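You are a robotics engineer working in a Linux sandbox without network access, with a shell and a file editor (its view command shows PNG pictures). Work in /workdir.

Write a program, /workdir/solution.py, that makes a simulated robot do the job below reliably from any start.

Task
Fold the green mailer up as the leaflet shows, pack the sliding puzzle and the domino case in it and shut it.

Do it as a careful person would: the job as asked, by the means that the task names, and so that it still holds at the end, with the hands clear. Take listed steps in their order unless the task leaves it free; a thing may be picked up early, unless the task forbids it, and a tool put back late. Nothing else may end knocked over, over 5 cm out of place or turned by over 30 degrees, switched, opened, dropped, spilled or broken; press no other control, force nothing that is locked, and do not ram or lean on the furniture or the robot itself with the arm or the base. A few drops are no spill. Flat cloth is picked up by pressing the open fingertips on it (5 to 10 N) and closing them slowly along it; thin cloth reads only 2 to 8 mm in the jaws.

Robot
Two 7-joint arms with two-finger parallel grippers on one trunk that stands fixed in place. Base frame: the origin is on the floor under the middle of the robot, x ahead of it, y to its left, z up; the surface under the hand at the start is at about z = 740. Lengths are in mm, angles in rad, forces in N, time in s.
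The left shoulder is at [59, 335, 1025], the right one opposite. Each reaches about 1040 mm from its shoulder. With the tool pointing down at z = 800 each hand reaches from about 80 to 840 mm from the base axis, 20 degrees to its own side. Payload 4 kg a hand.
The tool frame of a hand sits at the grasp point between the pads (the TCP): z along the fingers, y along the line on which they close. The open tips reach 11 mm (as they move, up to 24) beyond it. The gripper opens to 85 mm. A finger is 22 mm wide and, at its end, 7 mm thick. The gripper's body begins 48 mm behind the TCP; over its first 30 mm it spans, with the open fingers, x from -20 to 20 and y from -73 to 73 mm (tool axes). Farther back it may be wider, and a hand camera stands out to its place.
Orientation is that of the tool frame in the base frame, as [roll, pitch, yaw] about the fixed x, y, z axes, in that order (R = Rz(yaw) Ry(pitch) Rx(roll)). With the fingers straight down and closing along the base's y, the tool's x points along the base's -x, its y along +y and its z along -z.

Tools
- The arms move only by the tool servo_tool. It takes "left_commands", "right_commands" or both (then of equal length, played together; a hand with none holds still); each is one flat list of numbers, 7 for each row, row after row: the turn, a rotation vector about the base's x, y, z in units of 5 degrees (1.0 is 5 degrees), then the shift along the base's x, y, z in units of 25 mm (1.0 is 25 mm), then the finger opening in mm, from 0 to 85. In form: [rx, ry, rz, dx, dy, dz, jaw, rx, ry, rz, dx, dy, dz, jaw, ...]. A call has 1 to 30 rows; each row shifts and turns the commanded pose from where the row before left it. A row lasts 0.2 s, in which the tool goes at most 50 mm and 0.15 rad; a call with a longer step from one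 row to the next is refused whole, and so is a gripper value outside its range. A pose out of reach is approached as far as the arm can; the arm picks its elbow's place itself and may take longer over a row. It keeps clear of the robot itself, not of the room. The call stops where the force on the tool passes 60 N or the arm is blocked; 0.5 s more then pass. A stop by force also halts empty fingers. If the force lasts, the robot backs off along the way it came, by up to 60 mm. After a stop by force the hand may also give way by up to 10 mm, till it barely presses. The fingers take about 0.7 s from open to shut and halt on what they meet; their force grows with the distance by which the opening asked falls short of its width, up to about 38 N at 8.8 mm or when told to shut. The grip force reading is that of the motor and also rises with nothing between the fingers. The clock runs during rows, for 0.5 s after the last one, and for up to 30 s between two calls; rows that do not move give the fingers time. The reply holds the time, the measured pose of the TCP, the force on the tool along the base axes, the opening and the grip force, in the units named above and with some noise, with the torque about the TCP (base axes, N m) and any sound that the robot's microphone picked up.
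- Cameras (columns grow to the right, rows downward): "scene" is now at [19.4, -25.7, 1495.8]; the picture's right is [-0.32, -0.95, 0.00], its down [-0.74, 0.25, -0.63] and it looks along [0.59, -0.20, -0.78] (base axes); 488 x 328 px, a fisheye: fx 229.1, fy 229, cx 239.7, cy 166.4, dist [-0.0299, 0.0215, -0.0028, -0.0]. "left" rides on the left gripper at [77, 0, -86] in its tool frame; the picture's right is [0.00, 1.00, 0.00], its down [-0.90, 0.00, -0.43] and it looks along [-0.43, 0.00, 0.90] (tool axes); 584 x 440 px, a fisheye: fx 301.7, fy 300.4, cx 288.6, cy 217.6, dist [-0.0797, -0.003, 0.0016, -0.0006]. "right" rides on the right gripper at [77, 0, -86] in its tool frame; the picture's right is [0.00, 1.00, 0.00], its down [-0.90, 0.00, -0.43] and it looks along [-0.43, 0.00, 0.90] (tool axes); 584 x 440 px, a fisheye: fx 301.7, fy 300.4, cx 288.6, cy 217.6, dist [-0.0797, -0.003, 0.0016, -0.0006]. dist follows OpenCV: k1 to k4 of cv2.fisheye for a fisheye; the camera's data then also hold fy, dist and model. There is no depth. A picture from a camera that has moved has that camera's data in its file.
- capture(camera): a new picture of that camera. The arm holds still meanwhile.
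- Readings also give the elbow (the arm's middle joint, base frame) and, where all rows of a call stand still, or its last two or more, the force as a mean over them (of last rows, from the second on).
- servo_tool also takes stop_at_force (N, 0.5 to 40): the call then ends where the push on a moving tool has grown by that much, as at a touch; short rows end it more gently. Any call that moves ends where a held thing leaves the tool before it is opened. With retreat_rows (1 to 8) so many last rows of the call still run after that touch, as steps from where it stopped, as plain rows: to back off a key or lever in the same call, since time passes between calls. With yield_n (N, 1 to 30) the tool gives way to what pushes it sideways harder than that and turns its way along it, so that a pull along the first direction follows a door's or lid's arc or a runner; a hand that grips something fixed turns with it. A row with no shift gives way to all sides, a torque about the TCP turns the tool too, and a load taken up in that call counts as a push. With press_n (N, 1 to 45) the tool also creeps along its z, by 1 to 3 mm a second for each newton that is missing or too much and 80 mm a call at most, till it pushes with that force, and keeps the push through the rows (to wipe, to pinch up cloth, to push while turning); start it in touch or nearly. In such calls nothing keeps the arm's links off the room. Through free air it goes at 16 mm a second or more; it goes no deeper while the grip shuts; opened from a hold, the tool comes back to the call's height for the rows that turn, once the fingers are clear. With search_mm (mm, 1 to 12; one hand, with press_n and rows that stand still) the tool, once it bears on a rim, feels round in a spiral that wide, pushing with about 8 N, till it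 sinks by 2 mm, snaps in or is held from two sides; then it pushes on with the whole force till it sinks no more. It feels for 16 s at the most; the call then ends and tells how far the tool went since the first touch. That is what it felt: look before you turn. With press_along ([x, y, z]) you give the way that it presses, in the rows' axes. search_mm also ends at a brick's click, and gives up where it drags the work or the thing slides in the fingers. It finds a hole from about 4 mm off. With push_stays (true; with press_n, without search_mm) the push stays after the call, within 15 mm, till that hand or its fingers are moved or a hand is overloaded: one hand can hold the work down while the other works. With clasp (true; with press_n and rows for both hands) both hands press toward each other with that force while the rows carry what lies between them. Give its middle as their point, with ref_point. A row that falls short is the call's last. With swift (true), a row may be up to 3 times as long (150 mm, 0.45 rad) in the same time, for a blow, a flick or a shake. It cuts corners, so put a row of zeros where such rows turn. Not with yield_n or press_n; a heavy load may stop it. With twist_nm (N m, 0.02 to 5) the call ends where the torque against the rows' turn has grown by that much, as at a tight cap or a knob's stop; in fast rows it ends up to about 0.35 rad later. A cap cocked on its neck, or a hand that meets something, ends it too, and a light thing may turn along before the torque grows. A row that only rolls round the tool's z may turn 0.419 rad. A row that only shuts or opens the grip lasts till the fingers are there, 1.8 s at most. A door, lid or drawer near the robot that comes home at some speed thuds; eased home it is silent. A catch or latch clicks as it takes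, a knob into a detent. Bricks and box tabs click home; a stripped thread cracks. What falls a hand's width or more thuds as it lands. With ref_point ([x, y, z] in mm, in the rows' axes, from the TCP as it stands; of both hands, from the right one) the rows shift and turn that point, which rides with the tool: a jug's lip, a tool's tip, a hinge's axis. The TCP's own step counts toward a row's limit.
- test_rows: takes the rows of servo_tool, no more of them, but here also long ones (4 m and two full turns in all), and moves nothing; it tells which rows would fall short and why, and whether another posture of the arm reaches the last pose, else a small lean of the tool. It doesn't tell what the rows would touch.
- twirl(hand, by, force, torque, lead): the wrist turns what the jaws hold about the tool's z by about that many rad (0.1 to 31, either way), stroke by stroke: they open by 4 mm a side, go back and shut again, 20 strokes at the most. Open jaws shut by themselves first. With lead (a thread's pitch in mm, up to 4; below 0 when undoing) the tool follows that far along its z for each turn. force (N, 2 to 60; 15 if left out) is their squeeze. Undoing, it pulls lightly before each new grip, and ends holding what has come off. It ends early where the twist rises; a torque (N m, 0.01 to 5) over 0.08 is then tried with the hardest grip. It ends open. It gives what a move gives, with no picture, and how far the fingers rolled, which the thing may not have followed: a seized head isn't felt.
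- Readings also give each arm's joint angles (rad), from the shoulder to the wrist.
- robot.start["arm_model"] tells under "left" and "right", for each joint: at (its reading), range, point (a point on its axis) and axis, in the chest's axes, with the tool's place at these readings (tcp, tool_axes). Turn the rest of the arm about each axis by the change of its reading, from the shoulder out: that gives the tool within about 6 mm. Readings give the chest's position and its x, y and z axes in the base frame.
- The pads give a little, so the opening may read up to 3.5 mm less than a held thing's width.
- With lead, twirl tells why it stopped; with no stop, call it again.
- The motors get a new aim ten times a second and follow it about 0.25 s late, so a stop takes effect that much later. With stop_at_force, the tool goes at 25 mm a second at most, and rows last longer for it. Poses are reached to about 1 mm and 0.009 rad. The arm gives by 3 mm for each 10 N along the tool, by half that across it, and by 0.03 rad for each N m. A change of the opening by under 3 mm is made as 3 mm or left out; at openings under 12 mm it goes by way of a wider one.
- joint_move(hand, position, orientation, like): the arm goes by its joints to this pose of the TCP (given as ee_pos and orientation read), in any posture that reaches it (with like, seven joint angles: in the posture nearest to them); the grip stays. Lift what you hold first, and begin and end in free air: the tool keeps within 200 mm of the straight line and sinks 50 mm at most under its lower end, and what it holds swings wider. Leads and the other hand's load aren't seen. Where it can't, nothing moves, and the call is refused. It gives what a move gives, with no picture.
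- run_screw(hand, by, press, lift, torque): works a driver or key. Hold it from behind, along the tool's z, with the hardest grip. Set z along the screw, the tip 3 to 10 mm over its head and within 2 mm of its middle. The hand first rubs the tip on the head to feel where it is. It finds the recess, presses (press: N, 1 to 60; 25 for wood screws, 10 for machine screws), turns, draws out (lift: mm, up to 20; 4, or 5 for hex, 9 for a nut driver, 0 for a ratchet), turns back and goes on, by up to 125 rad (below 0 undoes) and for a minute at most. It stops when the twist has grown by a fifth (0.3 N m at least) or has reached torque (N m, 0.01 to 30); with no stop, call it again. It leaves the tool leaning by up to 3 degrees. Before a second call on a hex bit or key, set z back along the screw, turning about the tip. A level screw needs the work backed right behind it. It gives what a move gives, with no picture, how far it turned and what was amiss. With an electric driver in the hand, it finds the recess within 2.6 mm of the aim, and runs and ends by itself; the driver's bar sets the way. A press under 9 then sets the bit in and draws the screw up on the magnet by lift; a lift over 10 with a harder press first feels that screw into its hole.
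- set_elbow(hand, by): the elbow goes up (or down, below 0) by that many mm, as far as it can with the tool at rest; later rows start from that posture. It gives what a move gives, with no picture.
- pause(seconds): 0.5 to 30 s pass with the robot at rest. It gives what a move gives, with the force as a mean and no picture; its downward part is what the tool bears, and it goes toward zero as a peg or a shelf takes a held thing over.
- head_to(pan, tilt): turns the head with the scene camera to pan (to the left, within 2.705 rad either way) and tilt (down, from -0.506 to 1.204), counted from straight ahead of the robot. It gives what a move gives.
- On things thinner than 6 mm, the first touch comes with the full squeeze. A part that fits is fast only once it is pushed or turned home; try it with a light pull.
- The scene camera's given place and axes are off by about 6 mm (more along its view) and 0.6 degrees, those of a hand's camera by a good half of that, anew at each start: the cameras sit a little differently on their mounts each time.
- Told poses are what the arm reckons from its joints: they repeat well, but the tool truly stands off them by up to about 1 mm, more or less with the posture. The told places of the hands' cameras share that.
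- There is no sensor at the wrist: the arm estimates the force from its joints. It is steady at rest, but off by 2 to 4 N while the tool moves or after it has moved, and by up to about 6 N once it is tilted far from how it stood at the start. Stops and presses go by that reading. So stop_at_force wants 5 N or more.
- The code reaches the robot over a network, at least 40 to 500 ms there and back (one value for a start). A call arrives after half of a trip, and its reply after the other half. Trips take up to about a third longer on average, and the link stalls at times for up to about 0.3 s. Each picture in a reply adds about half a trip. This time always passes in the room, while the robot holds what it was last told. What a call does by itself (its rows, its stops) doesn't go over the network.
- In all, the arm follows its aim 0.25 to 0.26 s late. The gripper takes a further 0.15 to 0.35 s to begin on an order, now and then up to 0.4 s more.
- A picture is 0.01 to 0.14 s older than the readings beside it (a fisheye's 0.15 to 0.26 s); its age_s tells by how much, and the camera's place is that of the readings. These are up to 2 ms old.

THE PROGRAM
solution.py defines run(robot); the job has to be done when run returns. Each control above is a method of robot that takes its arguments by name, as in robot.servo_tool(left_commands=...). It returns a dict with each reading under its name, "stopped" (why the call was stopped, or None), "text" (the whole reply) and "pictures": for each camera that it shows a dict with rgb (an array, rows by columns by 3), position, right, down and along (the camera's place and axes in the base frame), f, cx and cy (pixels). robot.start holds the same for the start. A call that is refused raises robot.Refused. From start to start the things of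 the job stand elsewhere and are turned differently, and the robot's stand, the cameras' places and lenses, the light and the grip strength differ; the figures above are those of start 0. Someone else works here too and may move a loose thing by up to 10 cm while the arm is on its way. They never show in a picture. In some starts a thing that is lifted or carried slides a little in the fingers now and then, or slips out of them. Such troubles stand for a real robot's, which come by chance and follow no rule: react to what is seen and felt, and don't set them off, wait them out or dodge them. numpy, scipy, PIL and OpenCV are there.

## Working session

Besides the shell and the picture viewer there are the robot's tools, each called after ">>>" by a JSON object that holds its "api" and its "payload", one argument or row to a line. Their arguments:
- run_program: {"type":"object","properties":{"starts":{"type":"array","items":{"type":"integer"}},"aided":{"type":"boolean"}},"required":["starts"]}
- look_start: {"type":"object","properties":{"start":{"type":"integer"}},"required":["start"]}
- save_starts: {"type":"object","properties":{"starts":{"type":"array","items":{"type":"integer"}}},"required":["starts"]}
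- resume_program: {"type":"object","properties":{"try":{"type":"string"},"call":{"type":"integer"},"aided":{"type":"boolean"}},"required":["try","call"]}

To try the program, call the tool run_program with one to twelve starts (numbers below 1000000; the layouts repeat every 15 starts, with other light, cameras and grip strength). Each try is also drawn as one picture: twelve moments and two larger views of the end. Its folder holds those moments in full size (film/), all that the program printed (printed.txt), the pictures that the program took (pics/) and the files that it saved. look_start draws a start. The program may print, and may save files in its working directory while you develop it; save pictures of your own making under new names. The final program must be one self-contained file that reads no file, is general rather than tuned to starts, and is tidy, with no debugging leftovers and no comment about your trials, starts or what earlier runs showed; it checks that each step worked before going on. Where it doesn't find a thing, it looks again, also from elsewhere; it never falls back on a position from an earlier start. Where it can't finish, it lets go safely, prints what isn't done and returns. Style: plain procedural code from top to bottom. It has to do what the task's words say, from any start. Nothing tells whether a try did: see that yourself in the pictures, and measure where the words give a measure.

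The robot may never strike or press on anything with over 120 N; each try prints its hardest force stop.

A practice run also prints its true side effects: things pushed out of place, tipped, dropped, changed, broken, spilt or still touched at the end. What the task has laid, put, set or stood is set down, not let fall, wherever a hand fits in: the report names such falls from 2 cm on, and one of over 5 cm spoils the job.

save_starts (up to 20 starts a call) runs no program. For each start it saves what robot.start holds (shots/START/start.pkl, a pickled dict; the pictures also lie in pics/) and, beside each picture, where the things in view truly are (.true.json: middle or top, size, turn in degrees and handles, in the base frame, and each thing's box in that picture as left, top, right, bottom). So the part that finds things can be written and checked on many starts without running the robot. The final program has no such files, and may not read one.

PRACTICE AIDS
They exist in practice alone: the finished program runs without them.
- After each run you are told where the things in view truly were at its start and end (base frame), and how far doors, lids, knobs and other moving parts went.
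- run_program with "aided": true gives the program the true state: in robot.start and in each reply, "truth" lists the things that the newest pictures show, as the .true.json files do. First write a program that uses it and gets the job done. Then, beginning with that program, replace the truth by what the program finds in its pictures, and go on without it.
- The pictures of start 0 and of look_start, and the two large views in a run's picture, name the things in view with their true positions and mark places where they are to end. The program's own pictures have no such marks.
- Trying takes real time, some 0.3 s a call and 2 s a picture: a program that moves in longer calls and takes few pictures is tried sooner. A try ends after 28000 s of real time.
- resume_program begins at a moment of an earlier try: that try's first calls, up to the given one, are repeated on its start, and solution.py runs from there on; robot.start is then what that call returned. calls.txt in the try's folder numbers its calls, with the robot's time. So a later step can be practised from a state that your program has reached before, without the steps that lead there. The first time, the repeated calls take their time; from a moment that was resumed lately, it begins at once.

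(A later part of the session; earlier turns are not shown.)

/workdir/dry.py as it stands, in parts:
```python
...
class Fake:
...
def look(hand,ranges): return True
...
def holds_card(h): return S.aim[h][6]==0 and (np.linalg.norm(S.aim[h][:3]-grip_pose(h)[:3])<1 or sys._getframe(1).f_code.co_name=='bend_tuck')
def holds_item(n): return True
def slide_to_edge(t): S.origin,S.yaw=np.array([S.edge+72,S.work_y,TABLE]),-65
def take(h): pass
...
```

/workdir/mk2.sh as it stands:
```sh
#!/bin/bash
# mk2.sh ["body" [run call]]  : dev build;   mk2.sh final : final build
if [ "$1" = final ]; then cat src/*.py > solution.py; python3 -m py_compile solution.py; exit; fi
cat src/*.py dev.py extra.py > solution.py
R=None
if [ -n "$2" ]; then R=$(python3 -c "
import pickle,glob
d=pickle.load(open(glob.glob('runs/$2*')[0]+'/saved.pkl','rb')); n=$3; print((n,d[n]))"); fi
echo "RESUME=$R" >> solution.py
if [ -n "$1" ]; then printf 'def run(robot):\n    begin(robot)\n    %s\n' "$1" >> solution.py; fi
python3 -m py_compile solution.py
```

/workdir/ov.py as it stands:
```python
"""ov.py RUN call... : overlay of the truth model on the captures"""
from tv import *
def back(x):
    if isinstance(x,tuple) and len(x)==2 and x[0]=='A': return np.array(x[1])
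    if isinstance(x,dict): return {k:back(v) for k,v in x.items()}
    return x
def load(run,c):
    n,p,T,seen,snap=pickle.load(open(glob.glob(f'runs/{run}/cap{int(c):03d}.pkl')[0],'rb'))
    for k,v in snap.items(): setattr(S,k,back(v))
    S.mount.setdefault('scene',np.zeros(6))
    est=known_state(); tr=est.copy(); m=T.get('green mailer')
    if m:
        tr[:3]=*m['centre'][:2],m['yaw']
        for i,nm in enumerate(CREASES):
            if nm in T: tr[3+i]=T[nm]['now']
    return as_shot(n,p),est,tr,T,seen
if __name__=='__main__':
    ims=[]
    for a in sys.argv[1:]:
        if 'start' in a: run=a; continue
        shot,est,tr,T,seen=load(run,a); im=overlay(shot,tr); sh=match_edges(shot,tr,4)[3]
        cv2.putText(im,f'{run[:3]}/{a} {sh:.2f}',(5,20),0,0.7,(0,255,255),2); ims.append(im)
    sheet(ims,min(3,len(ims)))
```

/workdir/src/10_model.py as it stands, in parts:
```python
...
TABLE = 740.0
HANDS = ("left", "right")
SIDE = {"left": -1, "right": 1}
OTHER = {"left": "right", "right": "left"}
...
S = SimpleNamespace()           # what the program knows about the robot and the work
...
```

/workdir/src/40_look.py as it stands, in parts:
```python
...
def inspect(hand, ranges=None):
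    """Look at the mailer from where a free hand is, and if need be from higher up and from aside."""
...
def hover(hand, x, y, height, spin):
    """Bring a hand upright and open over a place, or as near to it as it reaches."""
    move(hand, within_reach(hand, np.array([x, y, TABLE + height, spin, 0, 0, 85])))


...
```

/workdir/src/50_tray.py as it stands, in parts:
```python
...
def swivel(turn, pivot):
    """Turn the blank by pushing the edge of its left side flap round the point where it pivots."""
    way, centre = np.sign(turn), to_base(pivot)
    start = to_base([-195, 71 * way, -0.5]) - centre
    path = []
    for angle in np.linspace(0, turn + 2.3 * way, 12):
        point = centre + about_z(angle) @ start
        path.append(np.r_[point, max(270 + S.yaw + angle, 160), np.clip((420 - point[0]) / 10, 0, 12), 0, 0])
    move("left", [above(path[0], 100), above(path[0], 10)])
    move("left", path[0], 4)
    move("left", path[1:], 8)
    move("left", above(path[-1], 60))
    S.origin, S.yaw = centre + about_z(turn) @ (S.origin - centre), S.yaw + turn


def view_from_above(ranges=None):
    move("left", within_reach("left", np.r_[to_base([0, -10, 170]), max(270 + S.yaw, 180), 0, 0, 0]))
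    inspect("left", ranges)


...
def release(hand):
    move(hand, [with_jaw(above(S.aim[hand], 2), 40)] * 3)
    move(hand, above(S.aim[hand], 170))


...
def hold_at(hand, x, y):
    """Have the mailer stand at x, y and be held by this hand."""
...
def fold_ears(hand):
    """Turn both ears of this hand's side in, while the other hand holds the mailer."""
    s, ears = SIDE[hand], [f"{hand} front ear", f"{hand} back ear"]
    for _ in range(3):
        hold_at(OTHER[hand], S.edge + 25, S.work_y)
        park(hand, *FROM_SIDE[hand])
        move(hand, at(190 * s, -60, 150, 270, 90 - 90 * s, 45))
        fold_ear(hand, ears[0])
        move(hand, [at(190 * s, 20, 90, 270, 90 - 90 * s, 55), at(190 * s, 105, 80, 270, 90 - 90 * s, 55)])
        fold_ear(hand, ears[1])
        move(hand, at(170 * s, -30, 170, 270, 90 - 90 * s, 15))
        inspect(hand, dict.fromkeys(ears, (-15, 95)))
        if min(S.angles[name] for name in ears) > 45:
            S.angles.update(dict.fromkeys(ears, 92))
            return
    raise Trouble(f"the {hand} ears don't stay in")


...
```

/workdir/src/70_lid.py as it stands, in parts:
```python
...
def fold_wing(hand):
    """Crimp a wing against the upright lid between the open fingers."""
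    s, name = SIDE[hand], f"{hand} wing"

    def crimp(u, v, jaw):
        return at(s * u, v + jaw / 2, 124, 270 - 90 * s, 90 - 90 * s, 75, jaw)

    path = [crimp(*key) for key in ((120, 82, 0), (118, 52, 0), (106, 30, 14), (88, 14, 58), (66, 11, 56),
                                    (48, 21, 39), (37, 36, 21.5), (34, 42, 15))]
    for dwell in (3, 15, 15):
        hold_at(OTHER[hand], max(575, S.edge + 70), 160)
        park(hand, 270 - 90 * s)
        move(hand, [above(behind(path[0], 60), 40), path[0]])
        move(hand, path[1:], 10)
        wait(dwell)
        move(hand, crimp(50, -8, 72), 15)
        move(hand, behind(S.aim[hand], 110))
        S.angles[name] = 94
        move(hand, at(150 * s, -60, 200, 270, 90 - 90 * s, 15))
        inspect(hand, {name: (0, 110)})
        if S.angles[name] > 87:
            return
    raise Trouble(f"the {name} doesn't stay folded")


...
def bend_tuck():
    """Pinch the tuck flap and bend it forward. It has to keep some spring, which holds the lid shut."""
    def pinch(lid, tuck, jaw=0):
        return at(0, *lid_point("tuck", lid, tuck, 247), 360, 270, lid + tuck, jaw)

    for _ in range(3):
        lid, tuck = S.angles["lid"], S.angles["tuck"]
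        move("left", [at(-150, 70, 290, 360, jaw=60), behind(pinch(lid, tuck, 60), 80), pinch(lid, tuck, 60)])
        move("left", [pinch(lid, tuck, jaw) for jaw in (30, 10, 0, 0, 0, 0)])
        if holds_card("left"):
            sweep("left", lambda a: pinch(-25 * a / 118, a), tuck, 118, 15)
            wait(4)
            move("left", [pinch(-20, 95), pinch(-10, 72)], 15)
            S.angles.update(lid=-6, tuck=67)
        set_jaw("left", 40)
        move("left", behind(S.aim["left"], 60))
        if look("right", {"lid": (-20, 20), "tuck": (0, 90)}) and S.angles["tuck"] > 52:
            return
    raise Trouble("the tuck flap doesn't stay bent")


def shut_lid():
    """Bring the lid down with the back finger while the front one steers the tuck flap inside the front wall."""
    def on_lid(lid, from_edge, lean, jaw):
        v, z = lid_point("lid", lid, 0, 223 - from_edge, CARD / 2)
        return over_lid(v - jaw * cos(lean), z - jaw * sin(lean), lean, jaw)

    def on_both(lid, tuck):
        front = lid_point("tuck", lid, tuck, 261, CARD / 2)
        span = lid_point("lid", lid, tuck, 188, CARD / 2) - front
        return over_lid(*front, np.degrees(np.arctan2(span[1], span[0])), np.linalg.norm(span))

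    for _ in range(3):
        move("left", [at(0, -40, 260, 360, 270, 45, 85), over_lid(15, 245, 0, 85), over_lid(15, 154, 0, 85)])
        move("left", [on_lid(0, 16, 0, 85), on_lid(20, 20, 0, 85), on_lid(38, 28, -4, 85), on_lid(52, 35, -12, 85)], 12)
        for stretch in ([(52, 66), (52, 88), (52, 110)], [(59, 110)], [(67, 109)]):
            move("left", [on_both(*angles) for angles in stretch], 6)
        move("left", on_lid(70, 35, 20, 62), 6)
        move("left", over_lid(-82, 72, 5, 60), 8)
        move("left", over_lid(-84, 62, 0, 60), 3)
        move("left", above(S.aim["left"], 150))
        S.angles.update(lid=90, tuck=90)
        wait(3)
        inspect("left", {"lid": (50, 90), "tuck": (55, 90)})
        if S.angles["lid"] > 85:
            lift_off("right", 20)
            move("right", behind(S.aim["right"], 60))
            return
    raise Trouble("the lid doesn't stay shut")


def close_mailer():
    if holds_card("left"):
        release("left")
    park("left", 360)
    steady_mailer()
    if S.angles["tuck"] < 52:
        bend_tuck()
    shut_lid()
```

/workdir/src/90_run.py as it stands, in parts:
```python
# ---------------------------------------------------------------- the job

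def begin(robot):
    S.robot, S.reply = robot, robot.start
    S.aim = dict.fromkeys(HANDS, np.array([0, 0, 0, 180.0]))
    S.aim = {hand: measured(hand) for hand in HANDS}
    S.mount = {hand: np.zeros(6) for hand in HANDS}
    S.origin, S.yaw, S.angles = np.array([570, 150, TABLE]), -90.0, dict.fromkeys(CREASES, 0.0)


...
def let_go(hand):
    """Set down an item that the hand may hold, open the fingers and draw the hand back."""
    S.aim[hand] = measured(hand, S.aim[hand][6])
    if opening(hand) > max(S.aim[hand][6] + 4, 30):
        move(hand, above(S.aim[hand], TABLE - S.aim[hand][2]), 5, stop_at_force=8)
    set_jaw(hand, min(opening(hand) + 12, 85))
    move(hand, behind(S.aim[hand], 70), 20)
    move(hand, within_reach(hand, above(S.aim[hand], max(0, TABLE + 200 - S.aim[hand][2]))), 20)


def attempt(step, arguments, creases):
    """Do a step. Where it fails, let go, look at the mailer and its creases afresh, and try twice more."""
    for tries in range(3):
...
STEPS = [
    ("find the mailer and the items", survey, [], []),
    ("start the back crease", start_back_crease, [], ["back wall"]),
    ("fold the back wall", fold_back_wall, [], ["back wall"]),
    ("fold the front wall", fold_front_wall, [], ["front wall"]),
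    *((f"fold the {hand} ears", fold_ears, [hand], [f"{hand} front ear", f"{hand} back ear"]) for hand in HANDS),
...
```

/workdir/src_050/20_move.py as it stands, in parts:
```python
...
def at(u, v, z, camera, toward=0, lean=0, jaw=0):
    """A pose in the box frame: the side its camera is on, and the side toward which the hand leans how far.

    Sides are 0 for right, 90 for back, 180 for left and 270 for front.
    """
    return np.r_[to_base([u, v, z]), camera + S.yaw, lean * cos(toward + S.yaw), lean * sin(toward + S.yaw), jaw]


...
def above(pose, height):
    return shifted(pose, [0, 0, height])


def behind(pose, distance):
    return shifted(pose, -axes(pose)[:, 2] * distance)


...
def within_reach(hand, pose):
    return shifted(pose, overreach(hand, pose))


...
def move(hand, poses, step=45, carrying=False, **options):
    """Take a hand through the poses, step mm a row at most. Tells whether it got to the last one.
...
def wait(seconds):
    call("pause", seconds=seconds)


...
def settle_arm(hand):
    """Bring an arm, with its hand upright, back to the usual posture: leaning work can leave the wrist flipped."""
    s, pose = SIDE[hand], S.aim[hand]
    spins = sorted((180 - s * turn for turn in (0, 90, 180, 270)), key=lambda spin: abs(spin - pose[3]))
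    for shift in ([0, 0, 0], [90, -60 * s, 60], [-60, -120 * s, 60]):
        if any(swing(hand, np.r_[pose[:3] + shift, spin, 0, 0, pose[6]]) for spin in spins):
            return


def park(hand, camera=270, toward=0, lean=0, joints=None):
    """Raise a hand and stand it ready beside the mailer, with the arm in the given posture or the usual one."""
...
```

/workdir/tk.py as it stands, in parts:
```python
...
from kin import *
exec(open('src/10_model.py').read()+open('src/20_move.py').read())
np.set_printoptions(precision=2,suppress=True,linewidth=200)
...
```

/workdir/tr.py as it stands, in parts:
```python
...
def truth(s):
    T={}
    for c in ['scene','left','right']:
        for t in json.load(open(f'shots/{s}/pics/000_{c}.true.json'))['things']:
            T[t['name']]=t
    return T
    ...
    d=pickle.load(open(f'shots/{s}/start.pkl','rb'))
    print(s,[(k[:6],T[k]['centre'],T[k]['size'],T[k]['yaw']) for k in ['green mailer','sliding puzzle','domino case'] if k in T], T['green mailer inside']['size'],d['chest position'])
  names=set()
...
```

```bash
cd /workdir && for s in 0 2 3 6 7 12; do echo "## $s"; grep -E "fold_wing|hold>|view_from" runs/051_start$s/notes.txt | awk -F'[][]' '$2>300' | sed -E 's/ (lfe|lbe|low|lwt|liw|rfe|rbe|row|rwt|riw)=[-0-9\/]+//g' | cut -c1-150; done; python3 lg.py 051_start12 319 331 left | cut -c1-200;  python3 lg.py 050_start1 335 346 left | cut -c1-200
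```

```text
## 0
[329] hold>inspect r True 0.98 [489.3 199.9] -90.1 err [-2.9 -1.7] -0.1 fw=89/90 bw=89
[344] fold_wing>inspect l True 0.82 [574.2 156.1] -90.0 err [ 0.9 -0.8] -0.0 fw=90/90 bw=88/89 lw=48
[353] fold_wing>inspect l True 0.82 [574.3 156.4] -89.9 err [ 0.6 -0.7] 0.1 fw=90/90 bw=88/89 lw=48
[362] fold_wing>inspect l True 0.82 [574.2 156.4] -89.9 err [ 0.6 -0.8] 0.1 fw=90/90 bw=88/89 lw=49
[362] TROUBLE the left wing doesn't stay folded ['attempt:1304', 'fold_wing:1188']
[374] view_from_above>inspect l True 0.93 [574.6 157.4] -89.9 err [-0.4 -0.4] 0.1 fw=89/90 bw=88/89 lw=-10/-11
[380] hold>inspect r True 0.99 [573.4 159.5] -89.9 err [-2.6 -1.6] 0.1 fw=89/90 bw=89 lw=-11/-11
[392] fold_wing>inspect l True 0.84 [573.3 154.9] -90.2 err [ 2.1 -0.7] -0.2 fw=90/90 bw=90/90 lw=97
[400] hold>inspect l True 0.97 [572.4 156. ] -89.8 err [ 1.  -1.6] 0.2 fw=89/90 bw=90 lw=97/94
[412] fold_wing>inspect r True 0.37 [572.9 159.3] -89.7 err [-2.3 -0.1] 0.3 fw=90/90 bw=91/91 lw=96/94 rw=95
## 2
[322] hold>inspect r True 0.97 [493.2 199.8] -88.7 err [-1.8  2.2] 1.3 fw=90/90 bw=89
[337] fold_wing>inspect l True 0.81 [575.4 159.6] -89.3 err [-1.6  1.4] 0.7 fw=90/90 bw=89/89 lw=48
[346] fold_wing>inspect l True 0.82 [575.  159.5] -89.2 err [-1.5  1. ] 0.8 fw=90/90 bw=89/89 lw=47
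[355] fold_wing>inspect l True 0.85 [575.2 159. ] -89.2 err [-1.   1.3] 0.8 fw=91/90 bw=89/89 lw=47
[355] TROUBLE the left wing doesn't stay folded ['attempt:1304', 'fold_wing:1188']
[367] view_from_above>inspect l True 0.95 [574.2 159.1] -89.3 err [-1.1  0.2] 0.7 fw=89/90 bw=89/89 lw=-9/-9
[373] hold>inspect r True 0.95 [576.4 160.2] -89.0 err [-2.2  2.4] 1.0 fw=89/90 bw=89 lw=-10/-9
[385] fold_wing>inspect l True 0.82 [577.3 159.5] -88.0 err [-0.5  1.3] 1.0 fw=90/90 bw=91/90 lw=96
[393] hold>inspect l True 0.95 [575.4 159.4] -88.3 err [-0.4 -0.6] 0.7 fw=88/90 bw=91 lw=96/96
[405] fold_wing>inspect r True 0.25 [575.1 159.8] -87.4 err [-1.8  0.2] 0.6 fw=90/90 bw=90/90 lw=96/96 rw=97
## 3
[334] hold>inspect r True 0.95 [495.2 200.7] -89.4 err [0.3 2.2] 0.6 fw=90/90 bw=89
[349] fold_wing>inspect l True 0.87 [574.  161.5] -89.8 err [-1.5  0. ] 0.2 fw=90/90 bw=89/89 lw=44
[358] fold_wing>inspect l True 0.88 [574.1 161.3] -89.8 err [-1.3  0.1] 0.2 fw=90/90 bw=89/89 lw=42
[367] fold_wing>inspect l True 0.90 [574.1 161.2] -89.8 err [-1.2  0.1] 0.2 fw=91/90 bw=88/89 lw=42
[367] TROUBLE the left wing doesn't stay folded ['attempt:1304', 'fold_wing:1188']
[379] view_from_above>inspect l True 0.95 [574.1 161. ] -89.7 err [-1.   0.1] 0.3 fw=89/90 bw=89/89 lw=-6/-7
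[385] hold>inspect r True 0.97 [576.  159.8] -89.4 err [0.2 2. ] 0.6 fw=89/90 bw=89 lw=-7/-7
[397] fold_wing>inspect l True 0.86 [575.5 161.6] -88.8 err [-0.6 -0.5] 0.2 fw=90/90 bw=91/91 lw=96
[405] hold>inspect l True 0.93 [575.5 161.5] -89.0 err [-0.5 -0.5] 0.0 fw=89/90 bw=91 lw=96/95
[417] fold_wing>inspect r True 0.35 [574.9 161.4] -88.6 err [ 0.6 -0.1] 0.4 fw=90/90 bw=91/90 lw=96/94 rw=97
## 6
[327] hold>inspect r True 0.96 [543.3 198.5] -89.5 err [-1.5  1.3] 0.5 fw=90/90 bw=89
[342] fold_wing>inspect l True 0.81 [575.8 159.8] -89.6 err [-0.8  0.8] 0.4 fw=90/90 bw=89/89 lw=49
[351] fold_wing>inspect l True 0.81 [576.4 159. ] -89.8 err [0.  1.4] 0.2 fw=90/90 bw=89/89 lw=49
[360] fold_wing>inspect l True 0.76 [576.2 159.6] -89.9 err [-0.6  1.2] 0.1 fw=90/90 bw=89/89 lw=94
[368] hold>inspect l True 0.86 [576.2 159. ] -90.1 err [-0.   1.2] -0.1 fw=89/90 bw=89 lw=94/-9
[380] fold_wing>inspect r True 0.56 [576.1 158.9] -90.0 err [-0.9  0.1] 0.0 fw=90/90 bw=91/91 lw=94 rw=96
## 7
[329] hold>inspect r True 0.96 [490.8 198.5] -89.3 err [-1.5  0.8] 0.7 fw=90/90 bw=89
[344] fold_wing>inspect l True 0.78 [574.3 159.6] -89.6 err [-0.6  0.3] 0.4 fw=90/90 bw=89/89 lw=94
[352] hold>inspect l True 0.85 [573.9 160.7] -89.9 err [-1.7 -0.1] 0.1 fw=89/90 bw=89 lw=94/-2
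[364] fold_wing>inspect r True 0.45 [573.3 159.5] -89.4 err [-1.5 -0.6] 0.6 fw=90/90 bw=90/90 lw=94 rw=96
## 12
[315] hold>inspect r True 0.96 [489.4 200.8] -89.8 err [-3.8 -0.6] 0.2 fw=90/90 bw=89
[330] fold_wing>inspect l True 0.28 [574.8 156.1] -90.1 err [-0.1 -0.2] -0.1 fw=90/90 bw=89/89 lw=94
[338] hold>inspect l True 0.86 [574.8 155.8] -90.2 err [0.2 0.8] -0.2 fw=90/90 bw=89 lw=94/-9
[350] fold_wing>inspect r True 0.57 [576.3 155.3] -90.6 err [0.7 1.3] -0.6 fw=90/90 bw=92/91 lw=94 rw=96
319 servo hold_at>carry t=754.0 | l [-338.   -73.1  239.6] aim [-338.3  -72.7  240. ] F [-1.  -3.  -0.2] op 0.0/0 j [-1.0, 1.0, -1.6, 1.4, 1.0, 1.7, 2.7] el [221.0, 632.0, 1270.0]
320 servo hold_at>carry t=755.6 | l [-169.8  -30.3  169.8] aim [-170.  -30.  170.] F [-0.8 -2.2 -0.7] op 0.0/0 j [-0.7, 1.0, -1.5, 1.5, 1.0, 1.5, 2.3] el [331.0, 559.0, 1252.0]
321 captu look>take
322 servo fold_wing>park t=757.9 | l [-300.3    9.4  240.3] aim [-300.   10.  240.] F [ 0.5 -3.  -0.7] op 0.0/0 j [-0.8, 1.0, -1.5, 1.2, 1.0, 1.7, 2.7] el [303.0, 584.0, 1256.0]
323 joint park>swing t=762.5 | l [-300.1   10.   240.2] aim [-300.1   10.   240.2] F [-0.4 -1.5 -0.2] op 0.0/0 j [-0.7, 0.7, -0.9, 1.2, 0.6, 1.5, 1.4] el [276.0, 509.0, 1339.0]
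324 servo attempt>fold_wing t=765.5 | l [-162.8   -1.5  123.9] aim [-162.8   -1.5  124. ] F [-3.4  2.2  2.8] op 0.0/0 j [-1.0, 1.5, -1.2, 1.2, -0.0, 1.3, 1.9] el [281.0, 687.0, 1052.0]
325 servo attempt>fold_wing t=769.7 | l [-76.4 -33.5 123.3] aim [-76.8 -34.1 124. ] F [-2.1  0.8  2.4] op 14.8/15 j [-1.0, 1.5, -1.2, 1.5, 0.0, 1.0, 1.9] el [278.0, 688.0, 1059.0]
326 pause fold_wing>wait t=773.3 | l [-76.7 -33.5 123.3] aim [-76.8 -34.1 124. ] F [-2.1  0.8  2.5] op 14.8/15 j [-1.0, 1.5, -1.2, 1.5, 0.0, 1.0, 1.9] el [278.0, 689.0, 1059.0]
327 servo attempt>fold_wing t=775.1 | l [-50.4  28.2 123.8] aim [-50.  28. 124.] F [-4.1 -0.8  2.6] op 71.5/72 j [-0.8, 1.5, -1.2, 1.3, -0.0, 1.1, 1.8] el [333.0, 649.0, 1047.0]
328 servo attempt>fold_wing t=776.3 | l [-156.5   28.3  152.6] aim [-156.3   28.   152.5] F [-3.2  3.8  1.6] op 71.5/72 j [-0.9, 1.5, -1.2, 1.1, -0.0, 1.4, 1.8] el [304.0, 671.0, 1062.0]
329 servo attempt>fold_wing t=780.7 | l [-149.7  -59.4  199.5] aim [-150.  -60.  200.] F [-1.8 -1.4 -0.4] op 0.0/0 j [-0.8, 0.9, -1.4, 1.6, 0.7, 1.3, 2.6] el [265.0, 577.0, 1297.0]
330 captu look>take
331 servo hold>park t=783.1 | l [-299.7   11.1  239. ] aim [-300.   10.  240.] F [-0.8 -2.  -1.1] op 0.0/0 j [-0.8, 0.9, -1.3, 1.1, 0.8, 1.6, 2.9] el [283.0, 581.0, 1278.0]
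335 servo fold_wings>carry t=798.7 | l [-276.7 -112.   200.1] aim [-277.5 -111.6  200. ] F [ 0.9 -0.   0.3] op 0.0/0 j [0.5, 0.5, 1.1, 1.7, -0.5, 1.2, -2.4] el [247.0, 241.0, 1391.0]
336 servo fold_wings>carry t=801.1 | l [-170.2  -30.2  169.9] aim [-170.  -30.  170.] F [-0.3  0.   1.1] op 0.0/0 j [0.6, 0.7, 1.0, 1.6, -0.6, 1.2, -2.6] el [287.0, 187.0, 1349.0]
337 captu look>take
338 servo fold_wing>park t=804.3 | l [-299.6   10.2  241. ] aim [-300.   10.  240.] F [-1.   0.6  0.9] op 0.0/0 j [0.2, 0.7, 1.0, 1.2, -0.6, 1.5, -2.5] el [333.0, 270.0, 1340.0]
339 joint park>swing t=817.2 | l [-300.2    9.4  239.2] aim [-300.2    9.4  239.2] F [0.  1.1 0.1] op 0.0/0 j [-0.7, 0.7, -0.9, 1.2, 0.5, 1.5, 1.4] el [274.0, 506.0, 1341.0]
340 servo fold_wings>fold_wing t=820.4 | l [-120.1   82.1  123.8] aim [-120.   82.  124.] F [0.  2.1 0.4] op 0.0/0 j [-0.8, 1.6, -1.2, 0.9, -0.0, 1.4, 1.8] el [353.0, 632.0, 1033.0]
341 servo fold_wings>fold_wing t=824.7 | l [-33.1  51.6 124.1] aim [-33.   51.5 124. ] F [-1.4  0.8  2. ] op 9.6/10 j [-0.8, 1.5, -1.2, 1.2, -0.0, 1.1, 1.8] el [349.0, 635.0, 1044.0]
342 pause fold_wing>wait t=828.5 | l [-33.4  51.6 124. ] aim [-33.   51.5 124. ] F [-1.   0.8  1.7] op 9.6/10 j [-0.8, 1.5, -1.2, 1.2, -0.0, 1.1, 1.8] el [349.0, 636.0, 1044.0]
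343 servo fold_wings>fold_wing t=829.9 | l [-50.5  27.9 123.4] aim [-50.  28. 124.] F [-0.9  2.6  0.3] op 71.6/72 j [-0.8, 1.5, -1.2, 1.3, -0.0, 1.1, 1.8] el [330.0, 652.0, 1046.0]
344 servo fold_wings>fold_wing t=832.0 | l [-155.6   28.5  152.3] aim [-156.3   28.   152.5] F [-0.3  2.4  0. ] op 71.6/72 j [-0.9, 1.5, -1.2, 1.1, -0.0, 1.4, 1.8] el [301.0, 674.0, 1060.0]
345 servo fold_wings>fold_wing t=836.5 | l [-149.4  -59.3  199.3] aim [-150.  -60.  200.] F [-0.9  0.8  0.9] op 0.0/0 j [-0.9, 0.9, -1.4, 1.6, 0.7, 1.3, 2.5] el [265.0, 582.0, 1292.0]
346 captu look>take
```

```bash
cd /workdir && python3 ov.py 051_start12 330 338 381 051_start0 344 353 392
```

```text
(no output)
```

View /workdir/v/m.png

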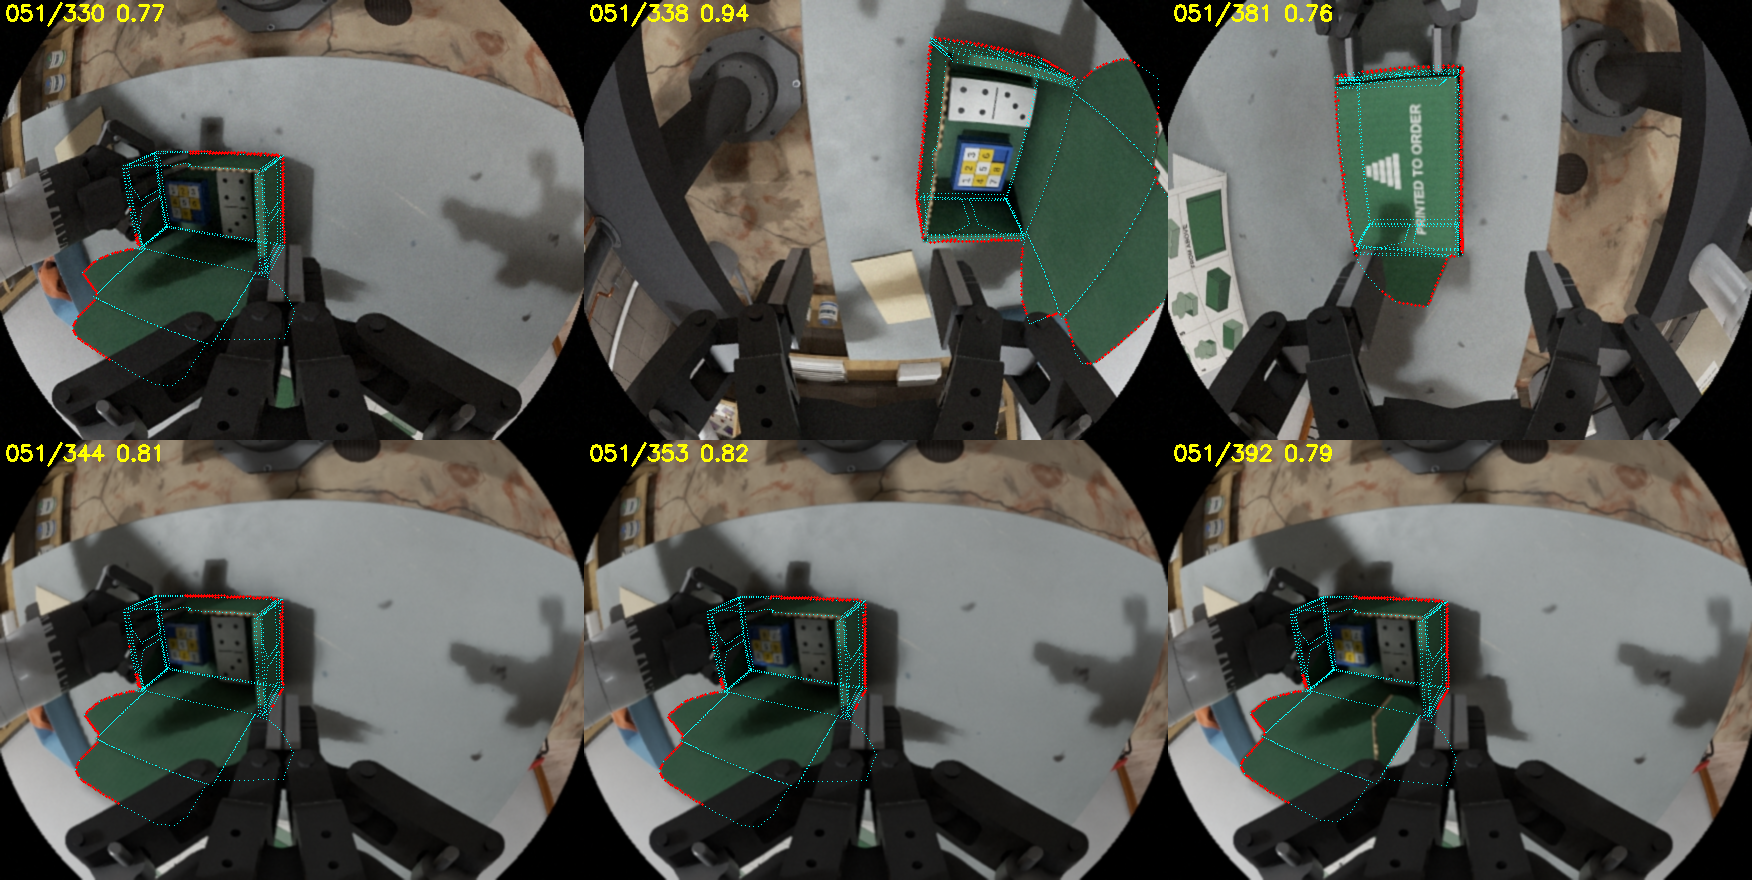

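```bash
cd /workdir && python3 - <<'EOF'
def sub(p,a,b,n=1):
    s=open(p).read(); assert s.count(a)>=1,(p,a); open(p,'w').write(s.replace(a,b) if n==0 else s.replace(a,b,n))
p='src/70_lid.py'
s=open(p).read(); a=s.index('    path = [crimp(*key)'); b=s.index('        if S.angles[name] > 87')
s=s[:a]+'''    keys = [(120, 82, 0), (118, 52, 0), (106, 30, 14), (88, 14, 58), (66, 11, 56), (48, 21, 39), (37, 36, 21.5),
            (34, 42, 15)]
    for dwell in (3, 15, 15):
        hold_at(OTHER[hand], max(575, S.edge + 70), 160)
        park(hand, 270 - 90 * s)
        path = [crimp(*key) for key in keys]
        move(hand, [above(behind(path[0], 60), 40), path[0]])
        move(hand, path[1:], 10)
        wait(dwell)
        move(hand, crimp(50, -8, 72), 15)
        move(hand, behind(S.aim[hand], 110))
        release(OTHER[hand])
        park(OTHER[hand])
        S.angles[name] = 94
        move(hand, [at(160 * s, -40, 230, 270, jaw=85), at(-20 * s, -10, 230, 270, jaw=85)])
        inspect(hand, {name: (-15, 110)})
'''+s[b:]
open(p,'w').write(s)
sub(p,'''    if holds_card("left"):
        release("left")
    park("left", 360)
''','''    park("left", 360)
''')
sub(p,'''        inspect("left", {"lid": (50, 90), "tuck": (55, 90)})
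        if S.angles["lid"] > 85:''','''        inspect("left", {"lid": (50, 90), "tuck": (55, 90)})
        look("right", {"lid": (50, 90), "tuck": (55, 100)})
        if S.angles["lid"] > 85:''')
p='src/50_tray.py'
sub(p,'max(270 + S.yaw + angle, 160)','450 + S.yaw + angle')
sub(p,'at(170 * s, -30, 170, 270, 90 - 90 * s, 15)','at(170 * s, -30, 170, 270, 90 - 90 * s, 15, 85)',0)
p='src/20_move.py'
sub(p,'''    s, pose = SIDE[hand], S.aim[hand]
    spins''','''    s, pose = SIDE[hand], above(S.aim[hand], max(0, TABLE + 240 - S.aim[hand][2]))
    spins''')
p='src/90_run.py'
sub(p,'''    move(hand, behind(S.aim[hand], 70), 20)
    move(hand, within_reach(hand, above(S.aim[hand], max(0, TABLE + 200 - S.aim[hand][2]))), 20)
''','''    try:
        move(hand, behind(S.aim[hand], 70), 20)
        move(hand, within_reach(hand, above(S.aim[hand], max(0, TABLE + 240 - S.aim[hand][2]))), 20)
    except Trouble:
        settle_arm(hand)
''')
EOF
cat > dsw.py <<'EOF'
from dry import *
import dry as d
from tr import truth
for st in range(15):
    m=truth(st)['green mailer']; edge={9:510,6:460,8:460,10:460,13:460,14:460}.get(st,410)
    R=Fake(); R.log.clear(); R.flat.clear(); begin(R); S.edge,S.work_y=edge,210
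    for h in HANDS: settle_arm(h)
    hover('left',480,480,260,215)
    S.origin,S.yaw=np.r_[m['centre'][:2],TABLE],m['yaw']
    src=open('src/50_tray.py').read(); exec(src[src.index('def slide_to_edge'):src.index('# ------',100)],vars(d))
    d.view_from_above(); d.slide_to_edge(5)
    w=min(R.flat,key=lambda r:r['m']); print(st,m['centre'][:2],m['yaw'],'margin',w['k'],w['j'],round(w['m'],2),'err',round(max(r['e'] for r in R.flat)),'body',round(min(r['b'] for r in R.flat)),'sw',round(min(r['sw'] for r in R.flat)),round(max(r['sw'] for r in R.flat)))
EOF
python3 dsw.py; python3 dry.py 410 210 10 2>&1 | tail;  python3 dry.py 510 210 10 2>&1 | tail
```

```text
0 [533.0, 84.0] -123.0 margin  7 0.44 err 0 body 385 sw -4 30
1 [618.0, 292.0] -48.0 margin swivel 4 0.25 err 0 body 344 sw -3 29
2 [534.0, 79.0] -69.0 margin  7 0.44 err 0 body 383 sw 19 27
3 [529.0, 142.0] -67.0 margin  7 0.44 err 0 body 395 sw 19 26
4 [556.0, 120.0] -83.0 margin  7 0.44 err 0 body 391 sw -4 29
5 [559.0, 70.0] -116.0 margin  7 0.44 err 0 body 386 sw -3 32
6 [618.0, 194.0] -84.0 margin  7 0.44 err 0 body 400 sw -5 31
7 [541.0, 113.0] -112.0 margin  7 0.44 err 0 body 390 sw -4 30
8 [595.0, 27.0] -83.0 margin  7 0.44 err 0 body 378 sw -4 33
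9 [612.0, 146.0] -85.0 margin  7 0.44 err 0 body 404 sw -4 32
10 [570.0, 78.0] -84.0 margin  7 0.44 err 0 body 388 sw -4 31
11 [519.0, 85.0] -102.0 margin  7 0.44 err 0 body 382 sw -4 30
12 [545.0, 236.0] -81.0 margin  7 0.44 err 0 body 396 sw -6 27
13 [593.0, 260.0] -105.0 margin view_from_above 7 0.42 err 0 body 404 sw -5 30
14 [592.0, 217.0] -112.0 margin  7 0.44 err 0 body 391 sw -4 31
-- pack the domino case t=507
-- fold the left wing t=566
! l park>swing                             j7 0.06 err 0 body 476 sw 41..41 [-1.0, 0.7, -1.1, 1.4, 0.6, 1.4, 3.0]
-- fold the right wing t=620
! r fold_wing                              j4 0.03 err 21 body 289 sw 46..92 [0.8, 1.2, -1.6, 0.1, 1.5, 1.9, 2.3]
-- shut the lid t=681
! r steady_mailer>park                     j6 0.03 err 21 body 289 sw 99..102 [-0.1, 1.3, -1.9, 1.1, 1.4, 2.0, 2.1]
-- clear the hands t=694
-- pack the domino case t=505
-- fold the left wing t=563
! l park>swing                             j7 0.04 err 0 body 493 sw 48..48 [-0.7, 0.9, -1.1, 1.0, 0.7, 1.6, 3.0]
-- fold the right wing t=618
! r fold_wing                              j4 0.13 err 25 body 300 sw 47..83 [0.7, 1.2, -1.4, 0.2, 1.4, 1.8, 2.2]
-- shut the lid t=679
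! r steady_mailer>park                     j6 0.09 err 25 body 300 sw 89..94 [-0.1, 1.2, -1.8, 1.1, 1.3, 1.9, 2.1]
-- clear the hands t=691
```

```bash
cd /workdir && python3 - <<'EOF'
def sub(p,a,b,n=1):
    s=open(p).read(); assert s.count(a)>=1,(p,a); open(p,'w').write(s.replace(a,b) if n==0 else s.replace(a,b,n))
p='src/70_lid.py'
sub(p,'''[at(160 * s, -40, 230, 270, jaw=85), at(-20 * s, -10, 230, 270, jaw=85)]''','''[at(u * s, -30, 200, 270 - 90 * s, jaw=85) for u in (170, 70)]''')
EOF
python3 dry.py 410 210 10 2>&1 | tail;  python3 dry.py 510 210 10 2>&1 | tail; python3 terse.py 051_start2 051_start3 051_start6 051_start7 | grep -v "left the tool" | grep -E "<<|ITEM|TROUB|!|None|#|feel" | cut -c1-330
```

```text
-- pack the domino case t=507
-- fold the left wing t=563
! l park>swing                             j7 0.06 err 0 body 476 sw 41..41 [-1.0, 0.7, -1.1, 1.4, 0.6, 1.4, 3.0]
-- fold the right wing t=615
-- shut the lid t=675
-- clear the hands t=688
-- pack the domino case t=505
-- fold the left wing t=561
! l park>swing                             j7 0.04 err 0 body 493 sw 48..48 [-0.7, 0.9, -1.1, 1.0, 0.7, 1.6, 3.0]
-- fold the right wing t=612
-- shut the lid t=673
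-- clear the hands t=685
##### runs/051_start2
[0  and the items 0s]  21:ITEM domino 0.97 [3.8, -2.6, 0.5] z754.0 t0
[110  the left ears 267s]  116:hold 491,205,-64  122:carry 440,199,-89 <<True [-1.0, 3.4, 1.1]  tilt>>  138:fold_ears 439,198,-89 <<True [0.2, 2.1, 1.1]  tilt>>
[208 left side wall 514s]  216:hold 439,202,-88  230:carry 541,148,-89 <<True [0.5, 2.7, 1.4] >>  CLICK  CLICK  249:fold_side 540,148,-89
[258 sliding puzzle 653s]  261:carry 494,198,-89  275:carry_in 495,198,-89 <<True [-0.3, 4.0, 0.8] >>  285:in_box 494,199,-89  291:in_box 493,198,-89
[293 he domino case 724s]  304:carry_in 495,198,-89 <<True [-0.2, 4.1, 0.8] >>  314:in_box 494,199,-89
    [355] TROUBLE the left wing doesn't stay folded ['attempt:1304', 'fold_wing:1188']
[405 shut the lid 1078s]  410:steady_ma 575,160,-88  425:close_mai 578,159,-88  436:shut_lid 575,155,-87 <<True [3.0, 0.9, 0.9] lid=73/91 tuck=101/89>>  447:shut_lid 573,156,-85
##### runs/051_start3
[118  the left ears 293s]  124:hold 493,203,-63  130:carry 437,200,-90 <<True [0.4, 0.9, 0.3]  tilt>>  146:fold_ears 436,199,-90 <<True [0.4, 0.2, 0.5]  tilt>>
    [367] TROUBLE the left wing doesn't stay folded ['attempt:1304', 'fold_wing:1188']
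[417 shut the lid 1167s]  422:steady_ma 575,162,-89  437:close_mai 579,161,-89  448:shut_lid 575,158,-88 <<True [4.4, -0.4, -0.2] >>
##### runs/051_start6
[91 the front wall 221s]  110:view_from 538,201,-66 <<True [-0.3, 0.4, 0.3] fw=101/86>>
[110  the left ears 286s]  116:hold 539,202,-66 <<True [-0.4, 1.5, 0.3] fw=100/86>>  122:carry 489,199,-90 <<True [-0.0, 1.6, 0.5]  tilt>>  138:fold_ears 488,198,-90
[360 the right wing 973s]  368:hold 576,159,-90 <<True [-0.0, 1.2, -0.1] lw=94/-9>>  380:fold_wing 576,159,-90
[380 shut the lid 1050s]  385:steady_ma 576,159,-90 <<True [-1.0, 0.2, -0.1] lw=94/-9>>  400:close_mai 578,160,-90 <<True [-1.5, 2.5, 0.1] lw=94/-9>>  411:shut_lid 576,154,-90 <<True [3.7, 2.4, -0.7] lid=92/80 tuck=90/98 lw=94/-20>>
##### runs/051_start7
[97 the front wall 200s]  116:view_from 487,202,-64 <<True [-0.7, -0.4, 0.5] fw=101/86>>
[116  the left ears 258s]  122:hold 489,205,-64 <<True [-2.7, 2.8, 0.5] fw=100/86>>  128:carry 437,197,-90  144:fold_ears 435,197,-90
[344 the right wing 785s]  352:hold 574,161,-90 <<True [-1.7, -0.1, 0.1] lw=94/-2>>  364:fold_wing 573,160,-89
[364 shut the lid 856s]  369:steady_ma 574,160,-90 <<True [-1.5, -0.4, 0.1] lw=94/-2>>  385:close_mai 576,159,-90 <<True [-1.3, 1.8, 0.3] lw=94/-2>>  396:shut_lid 575,154,-90 <<True [4.9, 1.3, 0.2] lid=100/80 tuck=90/98 lw=94/-19>>
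```

```bash
cd /workdir && cat >> extra.py <<'EOF'
_clear=clear_hands
def clear_views():
    move('left',[at(-60,0,190,360,jaw=85),within_reach('left',at(-40,110,170,360,jaw=85))]); take('left')
    move('left',at(-60,60,130,360,90,30,85)); take('left')
    _clear()
STEPS[-1]=(STEPS[-1][0],clear_views,[],[])
EOF
./mk2.sh "steps(0)"
```

```text
(no output)
```

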